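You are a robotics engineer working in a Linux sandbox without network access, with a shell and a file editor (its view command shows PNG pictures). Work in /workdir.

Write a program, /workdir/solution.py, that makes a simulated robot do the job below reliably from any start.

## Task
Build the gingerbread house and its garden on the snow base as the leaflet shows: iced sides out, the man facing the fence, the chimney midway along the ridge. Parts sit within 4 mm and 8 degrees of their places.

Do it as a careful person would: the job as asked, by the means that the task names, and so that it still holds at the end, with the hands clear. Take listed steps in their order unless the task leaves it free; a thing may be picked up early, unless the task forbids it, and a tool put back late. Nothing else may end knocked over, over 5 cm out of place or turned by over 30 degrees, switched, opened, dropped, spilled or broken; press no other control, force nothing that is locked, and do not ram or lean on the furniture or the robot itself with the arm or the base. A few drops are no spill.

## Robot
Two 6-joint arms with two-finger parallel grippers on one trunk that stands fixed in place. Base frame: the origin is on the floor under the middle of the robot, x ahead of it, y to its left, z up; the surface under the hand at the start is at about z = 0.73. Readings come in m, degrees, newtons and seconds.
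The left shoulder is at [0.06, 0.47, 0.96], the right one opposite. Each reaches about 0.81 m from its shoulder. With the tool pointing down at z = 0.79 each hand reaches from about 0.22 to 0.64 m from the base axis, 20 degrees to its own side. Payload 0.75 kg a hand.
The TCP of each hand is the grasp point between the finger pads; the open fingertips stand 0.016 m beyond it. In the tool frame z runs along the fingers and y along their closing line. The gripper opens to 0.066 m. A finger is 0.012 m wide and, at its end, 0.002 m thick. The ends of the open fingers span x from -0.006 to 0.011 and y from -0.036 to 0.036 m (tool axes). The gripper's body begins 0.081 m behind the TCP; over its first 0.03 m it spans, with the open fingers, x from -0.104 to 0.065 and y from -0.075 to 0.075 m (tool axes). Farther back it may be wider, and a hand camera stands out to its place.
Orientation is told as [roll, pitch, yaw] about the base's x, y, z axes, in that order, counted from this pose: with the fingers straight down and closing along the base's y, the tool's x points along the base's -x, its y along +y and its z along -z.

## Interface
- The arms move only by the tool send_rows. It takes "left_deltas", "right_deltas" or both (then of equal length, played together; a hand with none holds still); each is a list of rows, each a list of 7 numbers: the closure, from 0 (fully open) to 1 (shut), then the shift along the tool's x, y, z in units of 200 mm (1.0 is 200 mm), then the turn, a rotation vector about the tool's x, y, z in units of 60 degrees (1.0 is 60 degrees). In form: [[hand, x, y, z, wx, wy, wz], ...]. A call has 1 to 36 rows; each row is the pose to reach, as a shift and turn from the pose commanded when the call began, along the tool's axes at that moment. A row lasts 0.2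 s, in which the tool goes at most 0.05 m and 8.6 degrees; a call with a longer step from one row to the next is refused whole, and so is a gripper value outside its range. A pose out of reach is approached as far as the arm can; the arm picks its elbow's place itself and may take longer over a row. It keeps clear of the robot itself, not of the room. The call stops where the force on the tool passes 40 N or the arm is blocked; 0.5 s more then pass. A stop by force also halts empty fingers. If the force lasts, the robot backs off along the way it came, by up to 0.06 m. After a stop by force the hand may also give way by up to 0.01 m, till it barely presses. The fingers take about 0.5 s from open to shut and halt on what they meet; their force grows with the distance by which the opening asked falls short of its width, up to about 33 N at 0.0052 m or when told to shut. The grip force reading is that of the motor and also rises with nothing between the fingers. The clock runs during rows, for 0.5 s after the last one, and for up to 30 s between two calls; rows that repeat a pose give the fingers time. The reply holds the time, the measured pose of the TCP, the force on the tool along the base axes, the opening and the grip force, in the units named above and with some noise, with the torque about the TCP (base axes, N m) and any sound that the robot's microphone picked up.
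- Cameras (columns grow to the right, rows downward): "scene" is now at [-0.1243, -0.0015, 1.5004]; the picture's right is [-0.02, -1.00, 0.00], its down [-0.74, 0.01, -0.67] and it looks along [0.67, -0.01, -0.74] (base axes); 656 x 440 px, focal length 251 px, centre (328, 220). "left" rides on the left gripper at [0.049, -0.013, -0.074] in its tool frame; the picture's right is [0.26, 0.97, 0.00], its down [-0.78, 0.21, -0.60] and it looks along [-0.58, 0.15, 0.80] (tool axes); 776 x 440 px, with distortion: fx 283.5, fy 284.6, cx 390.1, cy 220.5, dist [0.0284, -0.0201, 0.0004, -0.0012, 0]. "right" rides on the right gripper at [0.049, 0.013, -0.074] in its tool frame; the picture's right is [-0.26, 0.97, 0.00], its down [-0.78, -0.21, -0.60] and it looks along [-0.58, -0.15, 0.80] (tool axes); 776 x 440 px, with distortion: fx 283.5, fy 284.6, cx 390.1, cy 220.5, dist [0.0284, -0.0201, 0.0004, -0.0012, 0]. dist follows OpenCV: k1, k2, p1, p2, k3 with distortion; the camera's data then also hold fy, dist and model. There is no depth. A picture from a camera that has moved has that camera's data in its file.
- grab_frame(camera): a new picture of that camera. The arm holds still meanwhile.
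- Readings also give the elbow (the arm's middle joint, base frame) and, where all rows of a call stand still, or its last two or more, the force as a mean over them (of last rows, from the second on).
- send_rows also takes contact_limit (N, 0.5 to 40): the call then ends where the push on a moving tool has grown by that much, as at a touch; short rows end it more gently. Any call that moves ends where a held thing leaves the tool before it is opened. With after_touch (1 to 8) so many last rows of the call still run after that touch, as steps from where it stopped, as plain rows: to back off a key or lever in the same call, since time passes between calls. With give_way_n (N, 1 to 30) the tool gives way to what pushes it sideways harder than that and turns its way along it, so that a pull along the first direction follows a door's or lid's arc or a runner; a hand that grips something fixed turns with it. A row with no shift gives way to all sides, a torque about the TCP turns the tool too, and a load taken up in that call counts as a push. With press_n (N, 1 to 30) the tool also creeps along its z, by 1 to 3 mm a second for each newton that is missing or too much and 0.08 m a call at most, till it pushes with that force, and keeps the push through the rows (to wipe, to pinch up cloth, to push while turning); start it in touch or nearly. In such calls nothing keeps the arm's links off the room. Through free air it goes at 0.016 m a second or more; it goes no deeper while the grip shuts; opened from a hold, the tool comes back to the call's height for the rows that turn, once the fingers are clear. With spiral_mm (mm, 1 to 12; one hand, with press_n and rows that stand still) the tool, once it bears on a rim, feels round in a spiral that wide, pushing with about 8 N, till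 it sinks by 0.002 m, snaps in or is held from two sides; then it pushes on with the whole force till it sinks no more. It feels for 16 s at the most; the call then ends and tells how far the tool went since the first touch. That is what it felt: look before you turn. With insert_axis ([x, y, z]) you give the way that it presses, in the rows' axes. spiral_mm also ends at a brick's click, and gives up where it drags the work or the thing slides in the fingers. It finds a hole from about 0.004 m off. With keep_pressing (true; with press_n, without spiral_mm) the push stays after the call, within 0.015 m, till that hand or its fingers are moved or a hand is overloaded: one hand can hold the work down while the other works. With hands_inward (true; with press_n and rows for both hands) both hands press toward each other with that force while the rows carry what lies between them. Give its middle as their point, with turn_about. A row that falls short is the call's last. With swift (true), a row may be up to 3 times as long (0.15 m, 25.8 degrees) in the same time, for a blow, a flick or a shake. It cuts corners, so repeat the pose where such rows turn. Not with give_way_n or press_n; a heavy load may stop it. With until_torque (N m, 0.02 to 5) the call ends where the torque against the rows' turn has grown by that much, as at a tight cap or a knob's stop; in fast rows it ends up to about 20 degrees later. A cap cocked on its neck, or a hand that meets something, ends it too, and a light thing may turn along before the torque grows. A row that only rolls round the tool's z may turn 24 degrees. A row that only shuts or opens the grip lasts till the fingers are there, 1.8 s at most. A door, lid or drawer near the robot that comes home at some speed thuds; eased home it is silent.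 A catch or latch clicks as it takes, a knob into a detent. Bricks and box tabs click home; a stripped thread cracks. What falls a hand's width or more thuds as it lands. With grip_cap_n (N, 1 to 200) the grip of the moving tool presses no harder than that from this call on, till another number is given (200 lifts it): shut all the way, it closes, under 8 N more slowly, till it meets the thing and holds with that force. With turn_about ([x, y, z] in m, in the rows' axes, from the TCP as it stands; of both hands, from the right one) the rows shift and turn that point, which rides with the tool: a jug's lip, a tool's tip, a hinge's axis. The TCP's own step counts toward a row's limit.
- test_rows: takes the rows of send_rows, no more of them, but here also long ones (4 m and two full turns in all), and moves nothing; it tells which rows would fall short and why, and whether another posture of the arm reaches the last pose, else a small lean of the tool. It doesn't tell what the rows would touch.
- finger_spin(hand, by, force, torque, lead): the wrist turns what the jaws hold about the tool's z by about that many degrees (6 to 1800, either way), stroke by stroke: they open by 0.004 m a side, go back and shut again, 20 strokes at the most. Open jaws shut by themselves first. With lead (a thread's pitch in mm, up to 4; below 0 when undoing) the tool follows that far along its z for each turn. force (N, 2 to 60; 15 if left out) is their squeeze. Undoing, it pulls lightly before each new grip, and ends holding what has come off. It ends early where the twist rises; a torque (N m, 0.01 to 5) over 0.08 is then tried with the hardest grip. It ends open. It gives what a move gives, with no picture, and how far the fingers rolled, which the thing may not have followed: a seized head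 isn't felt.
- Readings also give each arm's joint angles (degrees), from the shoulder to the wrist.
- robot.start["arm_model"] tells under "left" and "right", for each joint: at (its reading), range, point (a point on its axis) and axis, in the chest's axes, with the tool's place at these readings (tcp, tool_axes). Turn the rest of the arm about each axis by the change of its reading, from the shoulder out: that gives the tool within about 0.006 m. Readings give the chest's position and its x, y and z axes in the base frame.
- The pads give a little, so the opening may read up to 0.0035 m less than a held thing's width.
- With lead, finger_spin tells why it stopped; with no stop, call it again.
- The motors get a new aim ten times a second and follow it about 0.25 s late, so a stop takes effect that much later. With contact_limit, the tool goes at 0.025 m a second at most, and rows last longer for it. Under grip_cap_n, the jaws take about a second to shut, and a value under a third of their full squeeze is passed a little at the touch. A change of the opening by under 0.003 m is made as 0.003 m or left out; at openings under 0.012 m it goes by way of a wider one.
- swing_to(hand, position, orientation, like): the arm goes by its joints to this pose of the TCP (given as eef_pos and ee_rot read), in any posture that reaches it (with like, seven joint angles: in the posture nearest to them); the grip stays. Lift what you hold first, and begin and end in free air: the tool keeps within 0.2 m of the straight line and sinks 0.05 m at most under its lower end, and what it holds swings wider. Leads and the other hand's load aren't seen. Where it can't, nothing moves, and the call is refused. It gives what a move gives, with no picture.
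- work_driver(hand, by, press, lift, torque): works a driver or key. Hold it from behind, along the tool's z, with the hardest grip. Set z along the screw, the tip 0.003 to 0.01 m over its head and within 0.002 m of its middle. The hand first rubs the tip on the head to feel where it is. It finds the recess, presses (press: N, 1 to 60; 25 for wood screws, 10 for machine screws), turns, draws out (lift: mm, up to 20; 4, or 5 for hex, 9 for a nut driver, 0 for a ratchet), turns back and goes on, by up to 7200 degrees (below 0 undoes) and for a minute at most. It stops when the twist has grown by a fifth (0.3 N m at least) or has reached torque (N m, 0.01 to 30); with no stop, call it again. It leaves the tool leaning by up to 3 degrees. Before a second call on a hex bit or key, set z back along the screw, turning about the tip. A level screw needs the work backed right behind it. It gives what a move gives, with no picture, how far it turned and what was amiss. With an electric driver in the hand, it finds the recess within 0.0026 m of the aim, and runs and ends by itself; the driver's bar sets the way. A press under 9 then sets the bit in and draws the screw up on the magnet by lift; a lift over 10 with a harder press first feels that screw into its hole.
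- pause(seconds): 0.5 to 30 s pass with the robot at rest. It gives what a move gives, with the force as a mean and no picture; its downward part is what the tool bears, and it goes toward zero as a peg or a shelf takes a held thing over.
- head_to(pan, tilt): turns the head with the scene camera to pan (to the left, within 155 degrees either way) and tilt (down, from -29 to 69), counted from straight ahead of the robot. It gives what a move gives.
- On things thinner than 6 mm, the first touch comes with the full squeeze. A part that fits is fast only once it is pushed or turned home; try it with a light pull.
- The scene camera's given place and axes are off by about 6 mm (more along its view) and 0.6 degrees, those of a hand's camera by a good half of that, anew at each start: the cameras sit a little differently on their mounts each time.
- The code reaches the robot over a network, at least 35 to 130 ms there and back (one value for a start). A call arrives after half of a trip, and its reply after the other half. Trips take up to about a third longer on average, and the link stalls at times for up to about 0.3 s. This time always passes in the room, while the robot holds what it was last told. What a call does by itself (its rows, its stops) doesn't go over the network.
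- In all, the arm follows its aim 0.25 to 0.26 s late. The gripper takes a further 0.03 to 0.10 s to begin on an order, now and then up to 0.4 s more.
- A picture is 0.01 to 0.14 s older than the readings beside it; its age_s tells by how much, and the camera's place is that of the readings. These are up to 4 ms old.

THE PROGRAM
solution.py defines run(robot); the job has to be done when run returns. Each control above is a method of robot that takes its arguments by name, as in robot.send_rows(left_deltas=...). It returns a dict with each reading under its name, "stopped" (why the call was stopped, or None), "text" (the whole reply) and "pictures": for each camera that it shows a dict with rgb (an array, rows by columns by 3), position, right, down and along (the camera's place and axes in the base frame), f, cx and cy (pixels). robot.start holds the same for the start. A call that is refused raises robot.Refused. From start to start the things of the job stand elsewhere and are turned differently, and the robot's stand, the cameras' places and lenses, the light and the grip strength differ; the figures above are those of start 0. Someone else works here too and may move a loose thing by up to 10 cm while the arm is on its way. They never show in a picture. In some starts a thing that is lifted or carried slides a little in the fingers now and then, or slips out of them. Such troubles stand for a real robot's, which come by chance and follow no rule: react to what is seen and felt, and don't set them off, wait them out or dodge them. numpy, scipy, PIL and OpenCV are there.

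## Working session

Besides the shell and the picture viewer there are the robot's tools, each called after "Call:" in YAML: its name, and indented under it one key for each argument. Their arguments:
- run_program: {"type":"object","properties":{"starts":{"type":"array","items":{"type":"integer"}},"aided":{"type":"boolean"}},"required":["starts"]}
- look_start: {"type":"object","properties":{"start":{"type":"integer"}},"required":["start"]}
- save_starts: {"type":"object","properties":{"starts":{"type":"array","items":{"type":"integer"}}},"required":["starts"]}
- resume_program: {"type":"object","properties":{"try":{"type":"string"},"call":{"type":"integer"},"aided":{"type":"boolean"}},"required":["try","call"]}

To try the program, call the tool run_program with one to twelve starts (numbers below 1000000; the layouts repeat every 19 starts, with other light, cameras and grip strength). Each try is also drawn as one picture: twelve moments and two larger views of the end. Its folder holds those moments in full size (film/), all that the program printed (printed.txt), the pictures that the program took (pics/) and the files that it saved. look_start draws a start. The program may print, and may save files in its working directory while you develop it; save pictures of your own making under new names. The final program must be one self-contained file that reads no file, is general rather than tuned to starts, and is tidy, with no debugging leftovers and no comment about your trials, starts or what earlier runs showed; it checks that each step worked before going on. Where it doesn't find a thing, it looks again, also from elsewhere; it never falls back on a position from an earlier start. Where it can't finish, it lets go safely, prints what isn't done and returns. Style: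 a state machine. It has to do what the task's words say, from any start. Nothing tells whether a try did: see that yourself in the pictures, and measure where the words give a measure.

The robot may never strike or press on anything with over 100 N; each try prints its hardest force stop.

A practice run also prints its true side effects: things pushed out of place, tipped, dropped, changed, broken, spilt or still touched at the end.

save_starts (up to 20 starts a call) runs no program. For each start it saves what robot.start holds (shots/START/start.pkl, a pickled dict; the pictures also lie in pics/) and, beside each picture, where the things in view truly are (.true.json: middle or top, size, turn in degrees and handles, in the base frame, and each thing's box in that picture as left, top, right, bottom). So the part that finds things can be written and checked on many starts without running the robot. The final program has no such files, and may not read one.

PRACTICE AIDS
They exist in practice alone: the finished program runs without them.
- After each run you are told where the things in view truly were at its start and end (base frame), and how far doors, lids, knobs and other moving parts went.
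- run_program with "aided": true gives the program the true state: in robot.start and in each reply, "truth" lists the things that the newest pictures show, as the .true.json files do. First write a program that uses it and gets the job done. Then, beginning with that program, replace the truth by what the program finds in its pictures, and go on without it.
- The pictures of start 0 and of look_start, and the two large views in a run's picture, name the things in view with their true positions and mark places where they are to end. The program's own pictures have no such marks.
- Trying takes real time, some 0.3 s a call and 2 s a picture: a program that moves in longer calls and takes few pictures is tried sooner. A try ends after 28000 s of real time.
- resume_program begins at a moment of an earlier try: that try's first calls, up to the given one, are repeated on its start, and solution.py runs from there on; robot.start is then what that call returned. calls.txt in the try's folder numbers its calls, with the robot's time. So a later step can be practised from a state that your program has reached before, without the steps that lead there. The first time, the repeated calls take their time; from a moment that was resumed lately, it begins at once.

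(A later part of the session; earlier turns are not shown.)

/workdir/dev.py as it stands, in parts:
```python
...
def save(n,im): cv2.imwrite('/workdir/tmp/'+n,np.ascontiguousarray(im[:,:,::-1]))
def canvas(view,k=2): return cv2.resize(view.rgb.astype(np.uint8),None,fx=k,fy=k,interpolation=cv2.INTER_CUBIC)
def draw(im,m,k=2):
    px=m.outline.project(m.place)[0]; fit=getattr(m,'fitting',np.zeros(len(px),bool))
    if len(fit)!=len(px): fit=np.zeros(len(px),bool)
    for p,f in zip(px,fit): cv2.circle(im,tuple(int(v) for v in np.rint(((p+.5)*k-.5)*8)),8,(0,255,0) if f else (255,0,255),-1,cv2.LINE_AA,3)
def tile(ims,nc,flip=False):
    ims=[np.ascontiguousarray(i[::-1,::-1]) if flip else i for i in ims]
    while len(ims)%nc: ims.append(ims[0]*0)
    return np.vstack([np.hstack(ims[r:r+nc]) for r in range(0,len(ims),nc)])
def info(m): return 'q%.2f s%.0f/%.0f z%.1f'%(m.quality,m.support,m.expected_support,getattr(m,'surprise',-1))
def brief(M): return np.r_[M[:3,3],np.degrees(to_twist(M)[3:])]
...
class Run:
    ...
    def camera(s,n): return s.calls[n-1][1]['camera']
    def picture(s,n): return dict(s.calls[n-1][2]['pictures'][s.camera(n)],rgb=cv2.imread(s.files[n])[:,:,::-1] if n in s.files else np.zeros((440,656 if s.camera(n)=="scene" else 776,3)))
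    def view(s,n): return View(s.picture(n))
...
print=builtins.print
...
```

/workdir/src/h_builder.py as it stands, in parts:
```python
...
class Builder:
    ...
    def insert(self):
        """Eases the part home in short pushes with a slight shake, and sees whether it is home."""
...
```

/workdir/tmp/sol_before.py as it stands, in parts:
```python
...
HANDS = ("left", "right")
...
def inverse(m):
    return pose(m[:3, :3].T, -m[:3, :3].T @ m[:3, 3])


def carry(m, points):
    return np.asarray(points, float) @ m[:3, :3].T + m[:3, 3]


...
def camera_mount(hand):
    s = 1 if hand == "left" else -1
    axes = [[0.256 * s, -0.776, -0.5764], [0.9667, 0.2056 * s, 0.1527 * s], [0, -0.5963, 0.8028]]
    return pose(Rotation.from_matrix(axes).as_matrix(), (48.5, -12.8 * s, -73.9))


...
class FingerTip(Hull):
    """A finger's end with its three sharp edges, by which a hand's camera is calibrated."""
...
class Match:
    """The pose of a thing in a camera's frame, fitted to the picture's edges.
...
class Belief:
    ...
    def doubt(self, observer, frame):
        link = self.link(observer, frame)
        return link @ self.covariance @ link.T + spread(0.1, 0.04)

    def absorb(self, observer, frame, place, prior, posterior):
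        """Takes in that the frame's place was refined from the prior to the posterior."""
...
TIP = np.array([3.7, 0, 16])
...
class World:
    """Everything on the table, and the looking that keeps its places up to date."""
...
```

```bash
cd /workdir && cat > tmp/v.py <<'E'
import sys; sys.path.insert(0,'/workdir')
from dev import *
R=Run('057_start304'); ims=[]
for n in (85,89,92,95,66,38):
    ims.append(cv2.resize(R.picture(n)['rgb'][90:250,300:520],None,fx=2,fy=2,interpolation=cv2.INTER_CUBIC))
save('m.png',tile(ims,3))
E
python3 tmp/v.py; grep -n "def calibrate" -A24 src/e_world.py; grep -n "^class Hand" -A24 src/e_world.py; grep -n -i "calib" runs/057_start304/trace.txt | head -12 | cut -c1-200; grep -n "^def finger" -A22 src/b_shapes.py
```

```text
238:    def calibrate(self, hand):
239-        """Finds how the camera sits on the hand from the finger tips in its picture."""
240-        prior = self.belief.doubt(hand.camera, hand.tool)
241-        tips = [FingerTip(side, hand.opening) for side in (-1, 1)]
242-        match = Match(hand.view, inverse(hand.camera.local), prior, tips, [], self.rng)
243-        if match.quality >= 0.6:
244-            self.belief.absorb(hand.camera, hand.tool, match.place, prior, match.covariance)
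245-        return match.quality >= 0.6
246-
247-
68:class Hand:
69-    """The frames of one hand, from its joints to its camera."""
70-
71-    def __init__(self, belief, name):
72-        self.name, self.opening, self.held, self.grasp = name, FULL_OPENING, None, None
73-        self.view, self.calibrations, self.squeeze, self.push = None, 0, 0.0, np.zeros(3)
74-        self.joints = Joints(belief, name)
75-        self.tool = Frame(belief, self.joints, np.eye(4), FLEX)
76-        self.camera = Frame(belief, self.tool, camera_mount(name), spread((2, 2, 4.5), 0.25))
77-
78-    def place_at(self, read):
79-        """Takes new joint readings; what was known of the arm's flex fades as it moves."""
80-        memory = np.exp(-np.linalg.norm(read - self.joints.read) / 1.5)
81-        self.joints.read = read
82-        self.tool.local = from_twist(to_twist(self.tool.local) * memory)
83-        self.joints.belief.loosen(self.tool, FLEX * (1 - memory ** 2), memory)
84-
85-    def grips(self):
86-        return self.squeeze > 2.5 and self.opening > 1.5
87-
88-    def solve(self, tool):
89-        """The joint readings at which the tool truly has this pose, or None."""
90-        q = backward(self.name, tool @ inverse(self.tool.local))
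91-        return None if q is None else q - self.joints.offset
92-
185:def finger(side):
186-    cuts = [section(z, xs, side * np.array(ys)) for z, xs, ys in (
187-        (16, (-1.5, 8.9), (0.1, 0.9)), (-25, (-15.5, 16.6), (3.5, 19.6)),
188-        (-42, (-27, 29), (4.9, 27)), (-58, (-27, 29), (6, 27)), (-80, (-20, 20), (8, 27)))]
189-    return [Hull(cuts[0] + cuts[1]), Hull(sum(cuts[1:], []))]
190-
191-
192-class FingerTip(Hull):
193-    """A finger's end with its three sharp edges, by which a hand's camera is calibrated."""
194-
195-    def __init__(self, side, opening):
196-        near = np.array([8.86, side * (opening / 2 + 0.2), 16])
197-        far = np.array([-1.51, side * (opening / 2 + 0.07), 16])
198-        outer, inner = np.array([0.187, side * 0.469, -1]), np.array([-0.334, side * 0.085, -1])
199-        super().__init__([near, far, near + 50 * outer, far + 50 * inner, near + (9, side * 4.3, -50)])
200-        runs = ((near, outer, range(3, 25)), (far, inner, range(2, 36)), (near, (far - near) / 10, range(2, 9)))
201-        self.points = np.array([start + k * way for start, way, steps in runs for k in steps])
202-        self.tangents = np.array([way for _, way, steps in runs for _ in steps])
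203-
204-    def edges(self, eye):
205-        return self.points, self.tangents
206-
207-
```

View /workdir/tmp/m.png

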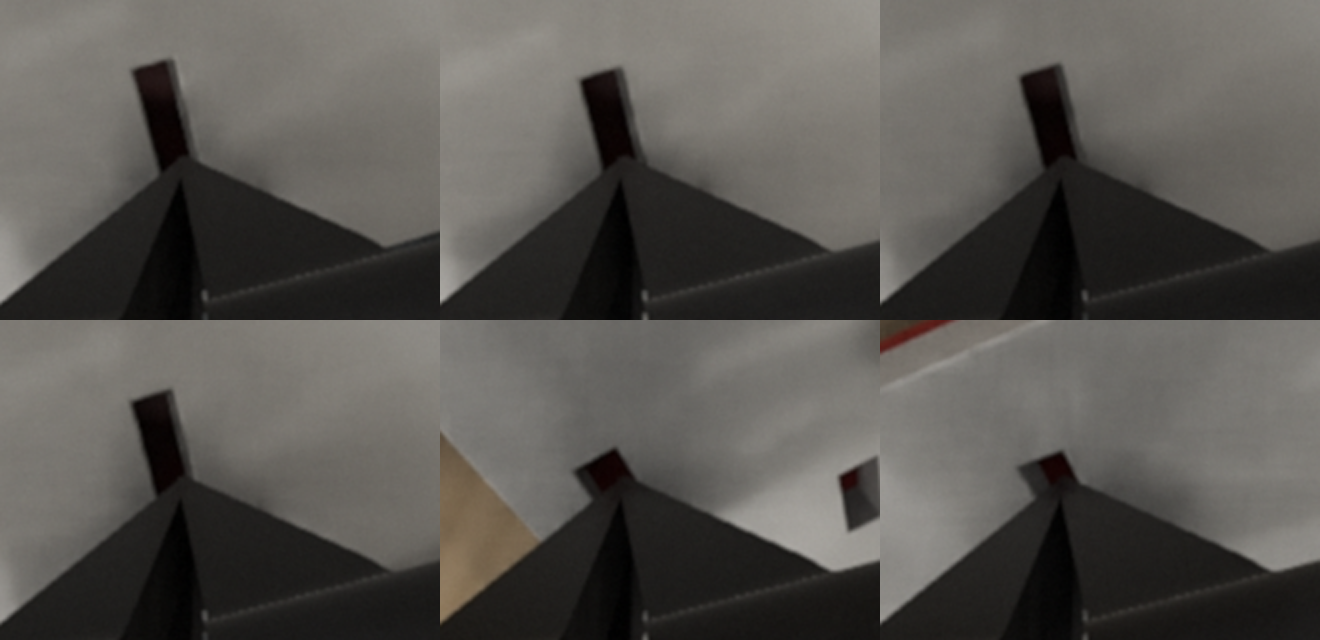

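```bash
cd /workdir && sed -n 40,70p dev.py; cat > tmp/cal.py <<'E'
import sys; sys.path.insert(0,'/workdir')
from dev import *
R=Run(sys.argv[1]); ims=[]
for h in HANDS:
    w=World(); hand=w.hands[h]
    ns=[n for n in range(1,len(R.calls)+1) if R.calls[n-1][0]=='grab_frame' and R.camera(n)==h and R.calls[n-1][2][h+'_opening']>0.06][:int(sys.argv[2])]
    for n in ns:
        hand.view=R.view(n); hand.opening=R.calls[n-1][2][h+'_opening']*1000
        prior=w.belief.doubt(hand.camera,hand.tool); tips=[FingerTip(s,hand.opening) for s in (-1,1)]
        m=Match(hand.view,inverse(hand.camera.local),prior,tips,[],w.rng)
        if m.quality>=.6: w.belief.absorb(hand.camera,hand.tool,m.place,prior,m.covariance)
        d=inverse(camera_mount(h))@hand.camera.local
        print(h,n,info(m),'open %.1f'%hand.opening,brief(d),'tip in cam',carry(inverse(hand.camera.local),TIP),'sd',np.sqrt(np.diag(w.belief.doubt(hand.camera,hand.tool)))[:3])
        if h=='right': im=canvas(hand.view,1); draw(im,m,1); ims.append(im[80:400])
save('m.png',tile(ims[:4],2))
E
python3 tmp/cal.py 057_start304 4
```

```text
    def snaps(s): return list(s.L['snaps'])
    def builder(s,n,name=None):
        key=[k for k in s.L['snaps'] if k[0]<=n and name in (None,k[1])][-1]
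        return restore(s.L['snaps'][key],None,lambda who,k: s.view(k) if k else None)
print=builtins.print
np.set_printoptions(precision=2,suppress=True,linewidth=200)Traceback (most recent call last):
  File "/workdir/tmp/cal.py", line 6, in <module>
    ns=[n for n in range(1,len(R.calls)+1) if R.calls[n-1][0]=='grab_frame' and R.camera(n)==h and R.calls[n-1][2][h+'_opening']>0.06][:int(sys.argv[2])]
                                                                                                   ~~~~~~~~~~~~~~~^^^^^^^^^^^^^^
KeyError: 'left_opening'
```

View /workdir/tmp/m.png

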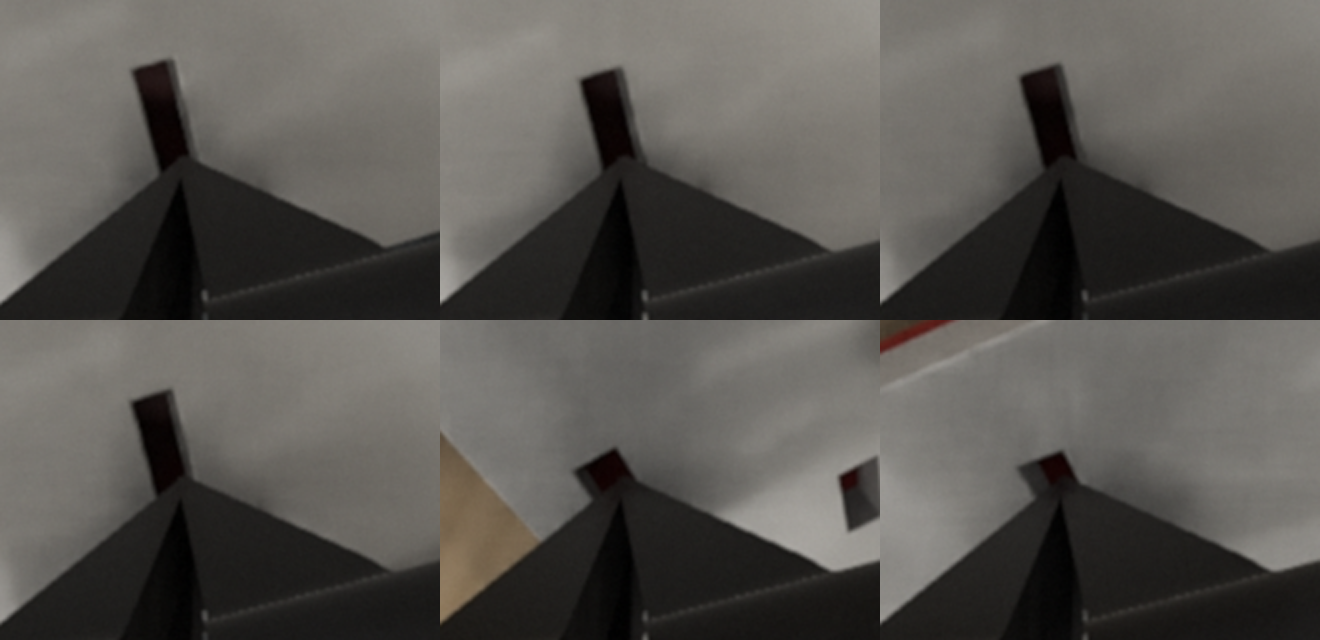

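```bash
cd /workdir && ls && wc -l src/* && cat build.sh && cat tmp/cal.py
```

```text
build.sh
crop.py
dev.py
drops.py
dump.py
exp
fin.py
jumps.py
mont.py
old
pics
res.py
runs
shots
show.py
solution.py
src
start0
sub.py
tmp
tr.py
   157 src/a_geometry.py
   318 src/b_shapes.py
   311 src/c_vision.py
    96 src/d_belief.py
   247 src/e_world.py
   217 src/f_motion.py
   684 src/g_planning.py
   625 src/h_builder.py
   189 src/z_dev.py
  2844 total
#!/bin/sh
# build.sh [final] [extra file]
cd /workdir
if [ "$1" = final ]; then cat src/[a-y]_*.py > solution.py; else cat src/[a-z]_*.py $1 > solution.py; fi
python3 -c "import solution"
import sys; sys.path.insert(0,'/workdir')
from dev import *
R=Run(sys.argv[1]); ims=[]
for h in HANDS:
    w=World(); hand=w.hands[h]
    ns=[n for n in range(1,len(R.calls)+1) if R.calls[n-1][0]=='grab_frame' and R.camera(n)==h and R.calls[n-1][2][h+'_opening']>0.06][:int(sys.argv[2])]
    for n in ns:
        hand.view=R.view(n); hand.opening=R.calls[n-1][2][h+'_opening']*1000
        prior=w.belief.doubt(hand.camera,hand.tool); tips=[FingerTip(s,hand.opening) for s in (-1,1)]
        m=Match(hand.view,inverse(hand.camera.local),prior,tips,[],w.rng)
        if m.quality>=.6: w.belief.absorb(hand.camera,hand.tool,m.place,prior,m.covariance)
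        d=inverse(camera_mount(h))@hand.camera.local
        print(h,n,info(m),'open %.1f'%hand.opening,brief(d),'tip in cam',carry(inverse(hand.camera.local),TIP),'sd',np.sqrt(np.diag(w.belief.doubt(hand.camera,hand.tool)))[:3])
        if h=='right': im=canvas(hand.view,1); draw(im,m,1); ims.append(im[80:400])
save('m.png',tile(ims[:4],2))
```

```bash
cd /workdir && cat src/e_world.py
```

```text
# ---------------------------------------------------------------- the kit and its leaflet

def standing(x, y, z, yaw):
    """A plate on edge; at a yaw of 0 its iced face looks along -y."""
    return shift(x, y, z) @ turn(Z, yaw) @ turn(X, 90)


def on_slope(side):
    return standing(0, 35, 118, 90 * side) @ turn(X, -45) @ shift(0, -92, 3)


SHAPES = {"wall": wall_shape(), "front gable": gable_shape(True), "back gable": gable_shape(False),
          "roof": roof_shape(), "chimney": chimney_shape(), "forked tree": tree_shape(True),
          "pointed tree": tree_shape(False), "lollipop": lollipop_shape(), "man": man_shape(),
          "fence": fence_shape()}

LOOK_ALIKE_FLIPS = {"wall": (Y,), "front gable": (Y,), "man": (Y,), "roof": (X, Y, Z)}

# The racks stand on the mat, and the parts are packed into them like this.
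RACKS = {
    "plate rack": (shift(5, 300, 14), rack_shape(300, 150, [rectangle(x, 0, 8, 128) for x in range(-130, 131, 52)])),
    "garden rack": (shift(-11, -313, 14), rack_shape(250, 200, [rectangle(x, 0, 8, 180) for x in (-105, -40, 25)]
                                                  + [rectangle(90, 57, 8, 66)])),
    "block": (shift(145, -315.5, 30), [Slab(rectangle(0, 0, 24, 105), -30, 0, WHITE, flank=SHADE,
                                            holes=[disc(0, y, 2.7, 8) for y in (-32.5, 32.5)])])}
PACKING = [("wall", "plate rack", standing(-130, 0, -3, -90)), ("wall", "plate rack", standing(-78, 0, -3, -90)),
           ("roof", "plate rack", standing(-26, 0, -14, -90)), ("roof", "plate rack", standing(26, 0, -14, -90)),
           ("back gable", "plate rack", standing(78, 0, -14, -90)),
           ("front gable", "plate rack", standing(130, 0, -14, -90)),
           ("chimney", "garden rack", standing(95, -45, 0, -90)), ("man", "garden rack", standing(90, 57, -3, -90))]
for side in (-1, 1):
    PACKING += [("fence", "garden rack", standing(-105, 49 * side, -3, -90)),
                ("forked tree", "garden rack", standing(-40, 45 * side, -3, -90)),
                ("pointed tree", "garden rack", standing(25, 45 * side, -14, -90)),
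                ("lollipop", "block", shift(0, 32.5 * side, 28))]

TABLE_HEIGHT, MAT_SIZE, MAT_THICKNESS, BASE_THICKNESS = 730.0, (314, 842), 8.0, 16.0
FLEX, ROUGHLY = spread(1.0, 0.35), spread(2.5, 4)
TIP = np.array([3.7, 0, 16])


def lying(shifts, turns):
    """The spread of a thing that rests flat on a level top."""
    return spread((shifts, shifts, 0.2), (0.08, 0.08, turns))


# Ever wider allowances for a thing's having moved since it was last seen.
RESTING = (lying(0.3, 0.1), lying(6, 3), lying(30, 10))
STANDING = (spread(0.2, 0.3), spread(3, 5))
SLIDING = (spread((0.25, 0.1, 0.25), (0.25, 0.5, 0.12)), spread((2.5, 0.1, 2.5), (2.5, 5, 1.2)),
           spread((7, 0.1, 7), (3, 15, 1.5)))


def gripper(tool, opening):
    return [(tool, PALM)] + [(tool @ shift(y=side * opening / 2), FINGERS[side]) for side in (-1, 1)]


class Part(Thing):
    """A piece of the kit. A lollipop is loose in its block and rolls, so it is always looked for."""

    def __init__(self, belief, kind, rack, local):
        super().__init__(belief, kind, SHAPES[kind], rack, local, spread(0.8, 1.2))
        self.radius = np.linalg.norm(self.hull.corners - self.middle, axis=1).max()
        self.colour = RED if kind == "lollipop" else GREEN if "tree" in kind else BROWN
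        self.located, self.doubted, self.searches = kind != "lollipop", False, 0


class Hand:
    """The frames of one hand, from its joints to its camera."""

    def __init__(self, belief, name):
        self.name, self.opening, self.held, self.grasp = name, FULL_OPENING, None, None
        self.view, self.calibrations, self.squeeze, self.push = None, 0, 0.0, np.zeros(3)
        self.joints = Joints(belief, name)
        self.tool = Frame(belief, self.joints, np.eye(4), FLEX)
        self.camera = Frame(belief, self.tool, camera_mount(name), spread((2, 2, 4.5), 0.25))

    def place_at(self, read):
        """Takes new joint readings; what was known of the arm's flex fades as it moves."""
        memory = np.exp(-np.linalg.norm(read - self.joints.read) / 1.5)
        self.joints.read = read
        self.tool.local = from_twist(to_twist(self.tool.local) * memory)
        self.joints.belief.loosen(self.tool, FLEX * (1 - memory ** 2), memory)

    def grips(self):
        return self.squeeze > 2.5 and self.opening > 1.5

    def solve(self, tool):
        """The joint readings at which the tool truly has this pose, or None."""
        q = backward(self.name, tool @ inverse(self.tool.local))
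        return None if q is None else q - self.joints.offset

    def tool_at(self, read):
        return forward(self.name, read + self.joints.offset) @ self.tool.local

    def body(self, tool=None, opening=None):
        """The solids of the gripper and the forearm: as they are now, or for a pose of the tool."""
        tool = self.tool.world() if tool is None else tool
        solids, q = gripper(tool, self.opening if opening is None else opening), backward(self.name, tool)
        if q is not None:
            _, points, axes = chain(self.name, q)
            solids.append((pose(np.c_[np.cross(axes[2], axes[3]), axes[2], axes[3]], points[3]), ARM))
        return solids


class World:
    """Everything on the table, and the looking that keeps its places up to date."""

    def __init__(self):
        self.belief, self.rng = Belief(), np.random.default_rng(0)
        self.hands = {name: Hand(self.belief, name) for name in HANDS}
        self.head = SimpleNamespace(view=None, camera=Frame(self.belief, None, np.eye(4), spread(6, 0.6)))
        top = TABLE_HEIGHT + MAT_THICKNESS
        mat = [Slab(rectangle(0, 0, *MAT_SIZE), -MAT_THICKNESS, 0, MAT, step=8)]
        self.mat = Thing(self.belief, "mat", mat, None, shift(470, 30, top), spread((70, 30, 3), (0.1, 0.1, 3)))
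        self.base = Thing(self.belief, "base", base_shape(), self.mat, shift(z=BASE_THICKNESS), lying(80, 30))
        self.base.located, self.mat_edge = False, np.inf
        self.racks = {name: Thing(self.belief, name, pieces, self.mat, local, lying(3, 1))
                      for name, (local, pieces) in RACKS.items()}
        self.parts = [Part(self.belief, kind, self.racks[rack], local) for kind, rack, local in PACKING]
        self.things = [self.mat, self.base, *self.racks.values(), *self.parts]
        self.table, self.backdrop = (
            Thing(self.belief, name, [Slab(outline, -30, high, WOOD, step=80)], self.mat, np.eye(4), spread(0, 0))
            for name, outline, high in (("table", rectangle(0, 0, 900, 1500), -MAT_THICKNESS),
                                        ("backdrop", rectangle(MAT_SIZE[0] / 2 + 200, 0, 160, 1500), 260)))

    def other(self, hand):
        return next(other for other in self.hands.values() if other is not hand)

    def holder(self):
        return next((hand for hand in self.hands.values() if hand.held), None)

    def slacks(self, thing):
        if any(hand.held is thing for hand in self.hands.values()):
            return [about(inverse(thing.local) @ shift(*TIP), slack) for slack in SLIDING]
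        return STANDING if thing in self.parts else RESTING[:1] if thing is self.mat else RESTING

    def lose(self, part):
        part.settle(self.mat, inverse(self.mat.world()) @ part.world(), spread(5, 10))
        part.located, part.searches = False, 0

    def standing_things(self, but=()):
        return [thing for thing in self.things + [self.table, self.backdrop] if thing.located and thing not in but]

    def surroundings(self, camera, but=None):
        """All that a camera may see besides one thing, in the camera's frame."""
        solids = [(thing.world(), thing.pieces) for thing in self.standing_things([but, self.table, self.backdrop])]
        solids += [solid for hand in self.hands.values() for solid in hand.body()] + [(np.eye(4), PLATFORM)]
        into = inverse(camera.world())
        return [(into @ place, pieces) for place, pieces in solids]

    def heights(self, points):
        """The height of the topmost surface at some places on the table."""
        eye = np.r_[points.mean(0), TABLE_HEIGHT + 1e5]
        things = self.standing_things([self.backdrop] + [hand.held for hand in self.hands.values()])
        solids = [(shift(*-eye) @ thing.world(), thing.pieces) for thing in things]
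        return np.maximum(eye[2] - 1e5 * cast(lifted(points - eye[:2], -1e5), solids)[0], TABLE_HEIGHT)

    def floor(self, near, reach=120):
        """A function that gives the height of the broad tops under points near a place."""
        grid = np.mgrid[-reach:reach + 1:2, -reach:reach + 1:2].reshape(2, -1).T + near[:2]
        heights = cv2.erode(self.heights(grid).reshape(reach + 1, -1), np.ones((5, 5)))

        def height(points):
            cells = np.clip((points[..., :2] - near[:2] + reach + 1) // 2, 0, reach).astype(int)
            return heights[cells[..., 0], cells[..., 1]]
        return height

    def match(self, sight, thing, slack=0.0):
        expected = inverse(sight.camera.world()) @ thing.world()
        prior = self.belief.doubt(sight.camera, thing) + slack
        return Match(sight.view, expected, prior, thing.pieces, self.surroundings(sight.camera, thing), self.rng)

    def observe(self, sights, thing, slacks=(0.0,)):
        """Refines a thing's place, and all that hangs on it; returns the evidence that it is there."""
        options = []
        for rank, slack in enumerate(slacks):
            matches = [self.match(sight, thing, slack) for sight in sights]
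            options.append((sum(match.evidence for match in matches) - 3 * rank, -rank, matches))
            if all(match.settled() for match in matches):
                break
        evidence, rank, matches = max(options)
        if evidence <= 0:
            return evidence
        self.belief.loosen(thing, slacks[-rank])
        total = 0.0
        for k in np.argsort([-match.evidence for match in matches]):
            match = self.match(sights[k], thing) if total else matches[k]
            total += match.evidence
            if match.evidence > 0:
                self.belief.absorb(sights[k].camera, thing, match.place, match.prior, match.covariance)
        return total

    def hunt(self, sights, thing, guesses, doubt):
        """Tries guesses of a thing's place on its parent, and observes it at the best of them."""
        before, options = thing.local, []
        for guess in guesses:
            thing.settle(thing.parent, guess, doubt)
            matches = [self.match(sight, thing) for sight in sights]
            match, sight = max(zip(matches, sights), key=lambda pair: pair[0].evidence)
            found = to_twist(inverse(thing.world()) @ sight.camera.world() @ match.place)
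            options.append((sum(match.evidence for match in matches), -len(options),
                            guess @ from_twist(doubt @ np.linalg.solve(match.prior, found))))
        thing.settle(thing.parent, max(options)[2] if max(options)[0] > 0 else before, doubt)
        return self.observe(sights, thing)

    def rethink_hold(self, hand):
        """Looks in both hands' pictures for the held part swung round the fingers, or turned over."""
        part = hand.held
        guesses = [turn_about(TIP, Y, angle) @ part.local for angle in (0, -25, 25, -50, 50)]
        guesses += [part.local @ turn_about(part.middle, axis, 180) for axis in LOOK_ALIKE_FLIPS.get(part.name, ())]
        return self.hunt(list(self.hands.values()), part, guesses, about(part.middle, spread(3, 6)))

    def clues(self, sight):
        table = (inverse(sight.camera.world()) @ self.table.world(), self.table.pieces)
        return Clues(sight.view, sight.camera.world(), self.surroundings(sight.camera) + [table])

    def fit(self, part, clues, place):
        """The evidence in some pictures for a part's being roughly at a place."""
        doubt = about(part.middle, ROUGHLY)
        return sum(Match(clue.view, inverse(clue.camera) @ place, doubt, part.pieces, clue.solids, self.rng).evidence
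                   for clue in clues)

    def identify(self, part, clues, near, berths):
        """Puts a part where it best explains some pictures, near a point or in a berth; returns the evidence."""
        sketch, floor = Sketch(part.pieces, part.middle, part.radius, part.colour), self.floor(near)
        guesses = berths + sketch.guesses(clues, floor, near, self.rng)
        evidence = [self.fit(part, clues, guess) for guess in guesses]
        place = guesses[np.argmax(evidence)]
        corners = carry(place, part.hull.corners)
        sunk = (floor(corners) - corners[:, 2]).max()
        place = shift(z=sunk * (0 < sunk < 7)) @ place
        part.settle(self.mat, inverse(self.mat.world()) @ place, about(part.middle, ROUGHLY))
        facing = max(unit(clue.camera[:3, 3] - part.centre()) @ place[:3, 2] for clue in clues)
        part.doubted = part.name in LOOK_ALIKE_FLIPS and facing < 0.4
        return max(evidence)

    def calibrate(self, hand):
        """Finds how the camera sits on the hand from the finger tips in its picture."""
        prior = self.belief.doubt(hand.camera, hand.tool)
        tips = [FingerTip(side, hand.opening) for side in (-1, 1)]
        match = Match(hand.view, inverse(hand.camera.local), prior, tips, [], self.rng)
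        if match.quality >= 0.6:
            self.belief.absorb(hand.camera, hand.tool, match.place, prior, match.covariance)
        return match.quality >= 0.6
```

```bash
cd /workdir && cat > tmp/cal.py <<'EOF'
import sys; sys.path.insert(0,'/workdir')
from dev import *
R=Run(sys.argv[1]); ims=[]
def opening(n,h):
    for k in range(n-1,-1,-1):
        r=R.calls[k][2]
        if isinstance(r,dict) and h+'_opening' in r: return r[h+'_opening']*1000
    return 66.0
for h in HANDS:
    w=World(); hand=w.hands[h]
    ns=[n for n in range(1,len(R.calls)+1) if R.calls[n-1][0]=='grab_frame' and R.camera(n)==h and opening(n,h)>60][:int(sys.argv[2])]
    for n in ns:
        hand.view=R.view(n); hand.opening=opening(n,h)
        prior=w.belief.doubt(hand.camera,hand.tool); tips=[FingerTip(s,hand.opening) for s in (-1,1)]
        m=Match(hand.view,inverse(hand.camera.local),prior,tips,[],w.rng)
        if m.quality>=.6: w.belief.absorb(hand.camera,hand.tool,m.place,prior,m.covariance)
        d=inverse(camera_mount(h))@hand.camera.local
        print(h,n,info(m),'open %.1f'%hand.opening,brief(d),'tip in cam',carry(inverse(hand.camera.local),TIP),'sd',np.sqrt(np.diag(w.belief.doubt(hand.camera,hand.tool)))[:3])
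        if h=='right': im=canvas(hand.view,1); draw(im,m,1); ims.append(im[80:400])
save('m.png',tile(ims[:4],2))
EOF
python3 tmp/cal.py 057_start304 8
```

```text
Traceback (most recent call last):
  File "/workdir/tmp/cal.py", line 18, in <module>
    print(h,n,info(m),'open %.1f'%hand.opening,brief(d),'tip in cam',carry(inverse(hand.camera.local),TIP),'sd',np.sqrt(np.diag(w.belief.doubt(hand.camera,hand.tool)))[:3])
              ~~~~^^^
  File "/workdir/dev.py", line 15, in info
    def info(m): return 'q%.2f s%.0f/%.0f z%.1f'%(m.quality,m.support,m.expected_support,getattr(m,'surprise',-1))
                                                            ^^^^^^^^^
AttributeError: 'Match' object has no attribute 'support'
```

```bash
cd /workdir && sed -n 1,330p src/h_builder.py
```

```text
# ---------------------------------------------------------------- the state machine

PARKED = {name: shift(250, side * 520, 1050) @ pose(FINGERS_DOWN) for name, side in zip(HANDS, (1, -1))}
HEAD_POSES = ((0, 48), (12, 42), (-12, 54))
GRIP_FORCE = {"wall": 20, "front gable": 20, "back gable": 20, "roof": 20, "lollipop": 12}
LIGHT_GRIP_FORCE = 15
RECKONING_ERRORS = (ArithmeticError, LookupError, TypeError, ValueError)
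PAD_STIFFNESS = 5.0  # N/mm; fingers that are told to shut fully meet a thin part with their whole force


def shake(count, degrees):
    """A small circling of the wrist over some rows, which dies away at the end."""
    phase = np.arange(count) * 2 * np.pi / 4.5
    size = np.radians(degrees) * np.clip((count - 1 - np.arange(count)) / 2, 0, 1)
    return np.outer(size * np.cos(phase), np.eye(6)[3]) + np.outer(size * np.sin(phase), np.eye(6)[4])


def differ(a, b, distance, angle):
    return (np.array(gap(a, b)) > (distance, angle)).any()


class Builder:
    """Each state is a method that does one step, checks it and returns the next state."""

    def __init__(self, robot):
        self.world, self.spots, self.attempts = World(), house() + garden(), Counter()
        self.rig = Rig(robot, self.world)
        self.wanted = self.spot = self.part = self.hand = self.grasp = self.hold = self.variant = self.search = None
        self.passes = self.jams = 0

    def run(self, state):
        while state:
            try:
                state = state()
            except (Blocked, *RECKONING_ERRORS) as trouble:
                print("blocked:", trouble)
                state = self.back_off
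            except Dropped:
                state = self.note_drop
        for spot in self.spots:
            if not spot.done:
                print("not done:", spot.name)

    # ---- helpers

    def may(self, attempt, times):
        """Counts an attempt, and tells whether it is within its allowance."""
        self.attempts[attempt] += 1
        return self.attempts[attempt] <= times

    def again(self, attempt, times):
        """The same for an attempt within the present try at a place."""
        return self.may((attempt, self.wanted, self.wanted.tries), times)

    def travel(self, hand, goal, opening=None):
        """Takes a hand to a pose by a clear way; its fingers narrow at the start or widen at the end."""
        other = self.world.other(hand)
        try:
            path = route(self.rig, hand, goal)
        except Blocked:
            if other.held or goal is PARKED[hand.name]:
                raise
            self.park(other)
            path = route(self.rig, hand, goal)
        widen = opening is not None and opening > hand.opening + 2
        if opening is not None and not widen:
            self.rig.set_opening(hand, opening)
        if differ(hand.tool.world(), goal, 1, 1):
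            self.rig.play({hand: paced(hand.name, path, 22.0 if hand.held else 35.0)})
        if widen:
            self.rig.grip(hand, opening)

    def park(self, *hands):
        for hand in sorted(hands, key=lambda hand: -hand.tool.world()[2, 3]):
            if gap(hand.tool.world(), PARKED[hand.name])[0] > 60:
                self.travel(hand, PARKED[hand.name])

    def withdraw(self, hand, way):
        tool = shift(*way) @ hand.tool.world()
        self.rig.glide(hand, leaned(hand, tool, tool[:3, 3], elbow=26.0)[0], pace=6.0)

    def squeeze(self, hand):
        """Shuts the fingers on the part; tells whether they hold something of its width."""
        force = GRIP_FORCE.get(self.part.name, LIGHT_GRIP_FORCE)
        with suppress(Blocked):
            self.rig.grip(hand, min(hand.grasp.width, 6) - force / PAD_STIFFNESS, grip_cap_n=force)
        return hand.grips() and -7 < hand.opening - hand.grasp.width < 5 + 0.4 * hand.grasp.give

    def draw_off(self, hand):
        self.withdraw(hand, -hand.tool.world()[:3, 2] * (hand.grasp.depth(self.part) + 15))

    def let_go(self, hand):
        hand.held = None
        self.rig.grip(hand, hand.grasp.opening)
        self.draw_off(hand)

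    def study(self, hands, *things):
        """Takes pictures with the hands' cameras; returns the evidence for each of the things."""
        for hand in hands:
            self.rig.look(hand)
            if not hand.held and hand.opening > 60 and hand.calibrations < 3:
                hand.calibrations += self.world.calibrate(hand)
        return [self.world.observe(hands, thing, self.world.slacks(thing)) for thing in things]

    def has_moved(self, thing):
        """Whether the head's picture speaks against a large thing being where it was."""
        return self.world.match(self.rig.look_around(), thing, lying(3, 1)).evidence < -5

    def study_seat(self):
        """Looks with both hands' cameras; returns the evidence for the base, each built mate and the part."""
        spot = self.spot
        landmarks = [other.part for other in self.spots if other.done and other in (*spot.mates, *spot.close)]
        return self.study(list(self.world.hands.values()), self.world.base, *landmarks, self.part)

    def peer(self, points, weights, earlier):
        """Looks at weighted points from a side that earlier cameras didn't; returns the hand that looked."""
        world = self.world
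        for hand, tool in plan_look(world, points, weights, [camera[:3, 3] for camera in earlier])[:5]:
            with suppress(NoWay):
                self.travel(hand, tool, FULL_OPENING)
                self.study([hand], world.base, *world.racks.values(), world.mat)
                return hand
        raise NoWay("no view of the place")

    def watch(self, tools, place):
        """Sends the idle hand to where it sees the part at a place, clear of the other's poses."""
        for vantage in plan_watch(self.world, self.hand, self.part, place, tools)[:6]:
            with suppress(NoWay):
                return self.travel(self.world.other(self.hand), vantage, FULL_OPENING)

    def set_pin(self, pin):
        """Lowers a hand's shut finger tips from just over the base into their slot."""
        hand, base, rig = pin.hand, self.world.base, self.rig
        for _ in range(4):
            over = shift(z=9) @ pin.tool(base.world())
            rig.settle(hand, over, TIP, (2, 1, 3))
            rig.nudge(hand, TIP, carry(over, TIP), [Z, (base.world() @ pin.slot)[:3, 0]], 1.0)
            rig.glide(hand, shift(z=-11.5) @ over, pace=4.0, free=False)
            pin.seat = pin.level = max(pin.height(base), -6.5)
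            if pin.seat < -2:
                return
            rig.glide(hand, shift(z=5) @ over, pace=4.0)
            self.study([hand], base)
        raise Blocked("the finger tips miss the slot")

    def drag(self, pins, path):
        """Takes the pins along a path of the base in short stretches; tells whether they stayed in their slots."""
        base = self.world.base
        for first in range(0, len(path), 3):
            if not all(pin.engaged(base) for pin in pins):
                break
            stretch = path[first:first + 3]
            self.rig.play({pin.hand: pin.follow(base, stretch) for pin in pins}, free=False)
            base.settle(base.parent, inverse(base.parent.world()) @ stretch[-1], lying(8, 4))
            for pin in pins:
                pin.bear_lightly(base)
        return all(pin.engaged(base) for pin in pins)

    def pull_pins(self, pins):
        """Lifts the finger tips out of their slots; where they stick, the shoulder alone pulls on."""
        rig, hands = self.rig, [pin.hand for pin in pins]
        lines = {hand: rig.line(hand, shift(z=35) @ hand.tool.world()) for hand in hands}
        rig.play({hand: paced(hand.name, line, 8.0) for hand, line in lines.items()}, free=False)
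        for pin in pins * 2:
            if pin.height(self.world.base) < 10:
                rig.sink(pin.hand, carry(pin.hand.tool.world(), TIP), -25)
        if min(pin.height(self.world.base) for pin in pins) < 10:
            raise Blocked("the finger tips stick in the slot")

    def obstacles(self, part):
        return Obstacles(scenery(self.world, [part] + [spot.part for spot in self.spot.close if spot.done]))

    def targets(self):
        """The place that is to be filled, and the free ones where its part may stop over."""
        return [self.wanted] + [spot for spot in self.wanted.stopovers if not spot.done]

    def grip_tool(self, back=0.0):
        """The tool's pose for gripping the part, or so far back from it."""
        tool = taking(self.hand, self.part, self.grasp)[0] @ shift(z=-back)
        return leaned(self.hand, tool, tool[:3, 3], elbow=28.0)[0]

    def seat(self, back=0.0):
        """The part's pose so far back from where it is to be let go."""
        return self.world.base.world() @ shift(*self.spot.drift()) @ self.spot.short(self.variant, back)

    def seat_tool(self, back):
        tool = self.seat(back) @ inverse(self.part.local)
        return leaned(self.hand, tool, carry(self.seat(back), self.spot.lead), elbow=24.0)[0]

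    def short_of_seat(self):
        """How far the held part's lead is from its seat: along its way in, and across it."""
        miss = carry(inverse(self.seat()) @ self.part.world(), self.spot.lead) - self.spot.lead
        return -miss @ self.spot.way, np.linalg.norm(np.cross(miss, self.spot.way))

    def hold_changed(self):
        return differ(inverse(self.hold) @ shift(*TIP), inverse(self.part.local) @ shift(*TIP), 4, 8)

    def way_out(self):
        """The direction in which the part comes free."""
        seated = max(self.spot.error(self.part, self.world.base)) < 20
        return -self.part.world()[:3, :3] @ self.spot.way if seated else Z

    def reopen(self, spot, located):
        """Puts a disturbed place back on the list, unless something that is built rests on its part."""
        if not any(other.done and spot in other.mates for other in self.spots):
            spot.done, spot.part.located = False, located

    def onward(self):
        return self.steer if self.world.holder() else self.choose

    # ---- states: getting ready

    def survey(self):
        """Finds the mat, the racks and the base in the head's picture, from another angle if need be."""
        world = self.world
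        if not self.may("survey", 12):
            return self.finish
        self.park(*world.hands.values())
        head = self.rig.look_around(*HEAD_POSES[(self.attempts["survey"] - 1) % len(HEAD_POSES)])
        world.observe([head], world.mat)
        for thing in (*world.racks.values(), world.base):
            if not thing.located or world.observe([head], thing, world.slacks(thing)[:2]) < -2:
                guesses = [shift(x, y) @ thing.local for x, y in disc(0, 0, 75, 8)]
                guesses += [thing.local @ turn(Z, yaw) for yaw in range(0, 360, 20) if thing is world.base or not yaw]
                thing.located = world.hunt([head], thing, guesses, lying(45, 7)) > 5 or thing is not world.base
        if not world.base.located:
            return self.survey
        return self.steer if world.holder() else self.take_bearings

    def take_bearings(self):
        """Learns each arm's errors by looking at its rack and at the base."""
        world = self.world
        for hand, rack in zip(world.hands.values(), world.racks.values()):
            for thing, height, swivel in ((rack, 200, 0), (world.base, 150, 35), (world.base, 110, -35)):
                point = thing.world()[:3, 3] - 45 * unit((thing.centre() - SHOULDER[hand.name]) * (1, 1, 0))
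                built = thing is world.base and any(spot.done for spot in self.spots)
                self.travel(hand, above(hand, point, height + 90 * built, swivel), FULL_OPENING)
                evidence, = self.study([hand], thing)
            if evidence <= 0:
                world.base.located = False
                return self.survey
            self.park(hand)
        world.mat_edge = min(world.mat_edge, world.mat.world()[0, 3] - MAT_SIZE[0] / 2)
        return self.choose

    def choose(self):
        """Takes up the leaflet's next step, with the part and the grasp that suit it best."""
        world = self.world
        due = (spot for spot in self.spots if not spot.done and spot.ready())
        spot = self.spot = self.wanted = next((spot for spot in due if spot.tries < spot.most_tries), None)
        if spot is None:
            return self.review if self.may("review", 2) else self.finish
        used = [other.part for other in self.spots if other.done]
        parts = [part for part in world.parts if part.name == spot.kind and part not in used]
        self.part = next((part for part in parts if not part.located and part.searches < 3), None)
        if self.part:
            return self.begin_search
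        parts = [part for part in parts if part.located]
        if parts and differ(world.base.world(), stage(world, spot.hand), 22, 8) and self.may(("slide", spot.hand), 9):
            return self.slide_base
        spot.tries += 1
        self.passes = 0
        plans = [(*plan_pick(world, part, spot, self.obstacles(part)), part) for part in parts]
        _, found, part = min(plans, key=lambda plan: plan[0] - 50 * (plan[2] is spot.part), default=(0, None, None))
        if found is None:
            return self.choose
        spot.part, self.part, (self.hand, self.grasp) = part, part, found
        return self.approach

    def slide_base(self):
        """Turns and shifts the base toward where the hand that builds next can reach all places."""
        world = self.world
        path, pins = plan_slide(world, stage(world, self.spot.hand), self.spots)
        self.park(*world.hands.values())
        for pin in pins:
            for height in (45, 16):
                self.travel(pin.hand, shift(z=height) @ pin.tool(world.base.world()), 0.0)
                if self.study([pin.hand], world.base)[0] <= 0:
                    return self.survey
            self.set_pin(pin)
        path = [world.base.world() @ inverse(path[0]) @ base for base in path]
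        goal = path[-1]
        for _ in range(2):
            seen = self.drag(pins, path) and self.study([pin.hand for pin in pins], world.base)[0] > 0
            if not seen or not differ(world.base.world(), goal, 8, 3):
                break
            onward = goal @ inverse(world.base.world()) @ path[-1]
            path = [blend(path[-1], onward, share) for share in (0.3, 0.6, 0.9)]
        self.pull_pins(pins)
        evidence, = self.study([pin.hand for pin in pins], world.base)
        self.park(*world.hands.values())
        return self.survey if evidence <= 0 or self.has_moved(world.mat) else self.choose

    # ---- states: finding a part

    def begin_search(self):
        """Takes hints from the head's picture of where a missing part may be."""
        world, part = self.world, self.part
        cameras = self.search.cameras if part.searches else []
        part.searches += 1
        self.park(*world.hands.values())
        head = self.rig.look_around()
        for thing in (world.mat, world.base):
            world.observe([head], thing)
        self.search = Search(world, part, self.spots, world.clues(head), cameras)
        return self.scan

    def scan(self):
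        """Looks over the likeliest part of the table for a patch of the missing part's colour."""
        search = self.search
        if len(search.cameras) >= 5 * self.part.searches:
            return self.choose
        hand = self.peer(search.points, search.weights, search.cameras)
        return self.examine if search.take_in(self.world.clues(hand)) else self.scan

    def examine(self):
        """Looks at a patch from two more sides, and works out how the part lies there."""
        world, part, spot = self.world, self.part, self.spot
        clues, near = [self.search.clues], self.search.patches[-1]
        points = near + lifted(disc(0, 0, part.radius * 0.4, 8), 4)
        for _ in range(2):
            clues.append(world.clues(self.peer(points, np.ones(len(points)), [clue.camera for clue in clues])))
        part.located = world.identify(part, clues, near, self.search.berths) > 15
        if not part.located:
            return self.scan
        if max(spot.error(part, world.base)) > 12:
            return self.choose
        part.settle(world.base, inverse(world.base.world()) @ part.world(), spread(2, 3), shift(*part.middle))
        spot.part = part
        return self.inspect
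```

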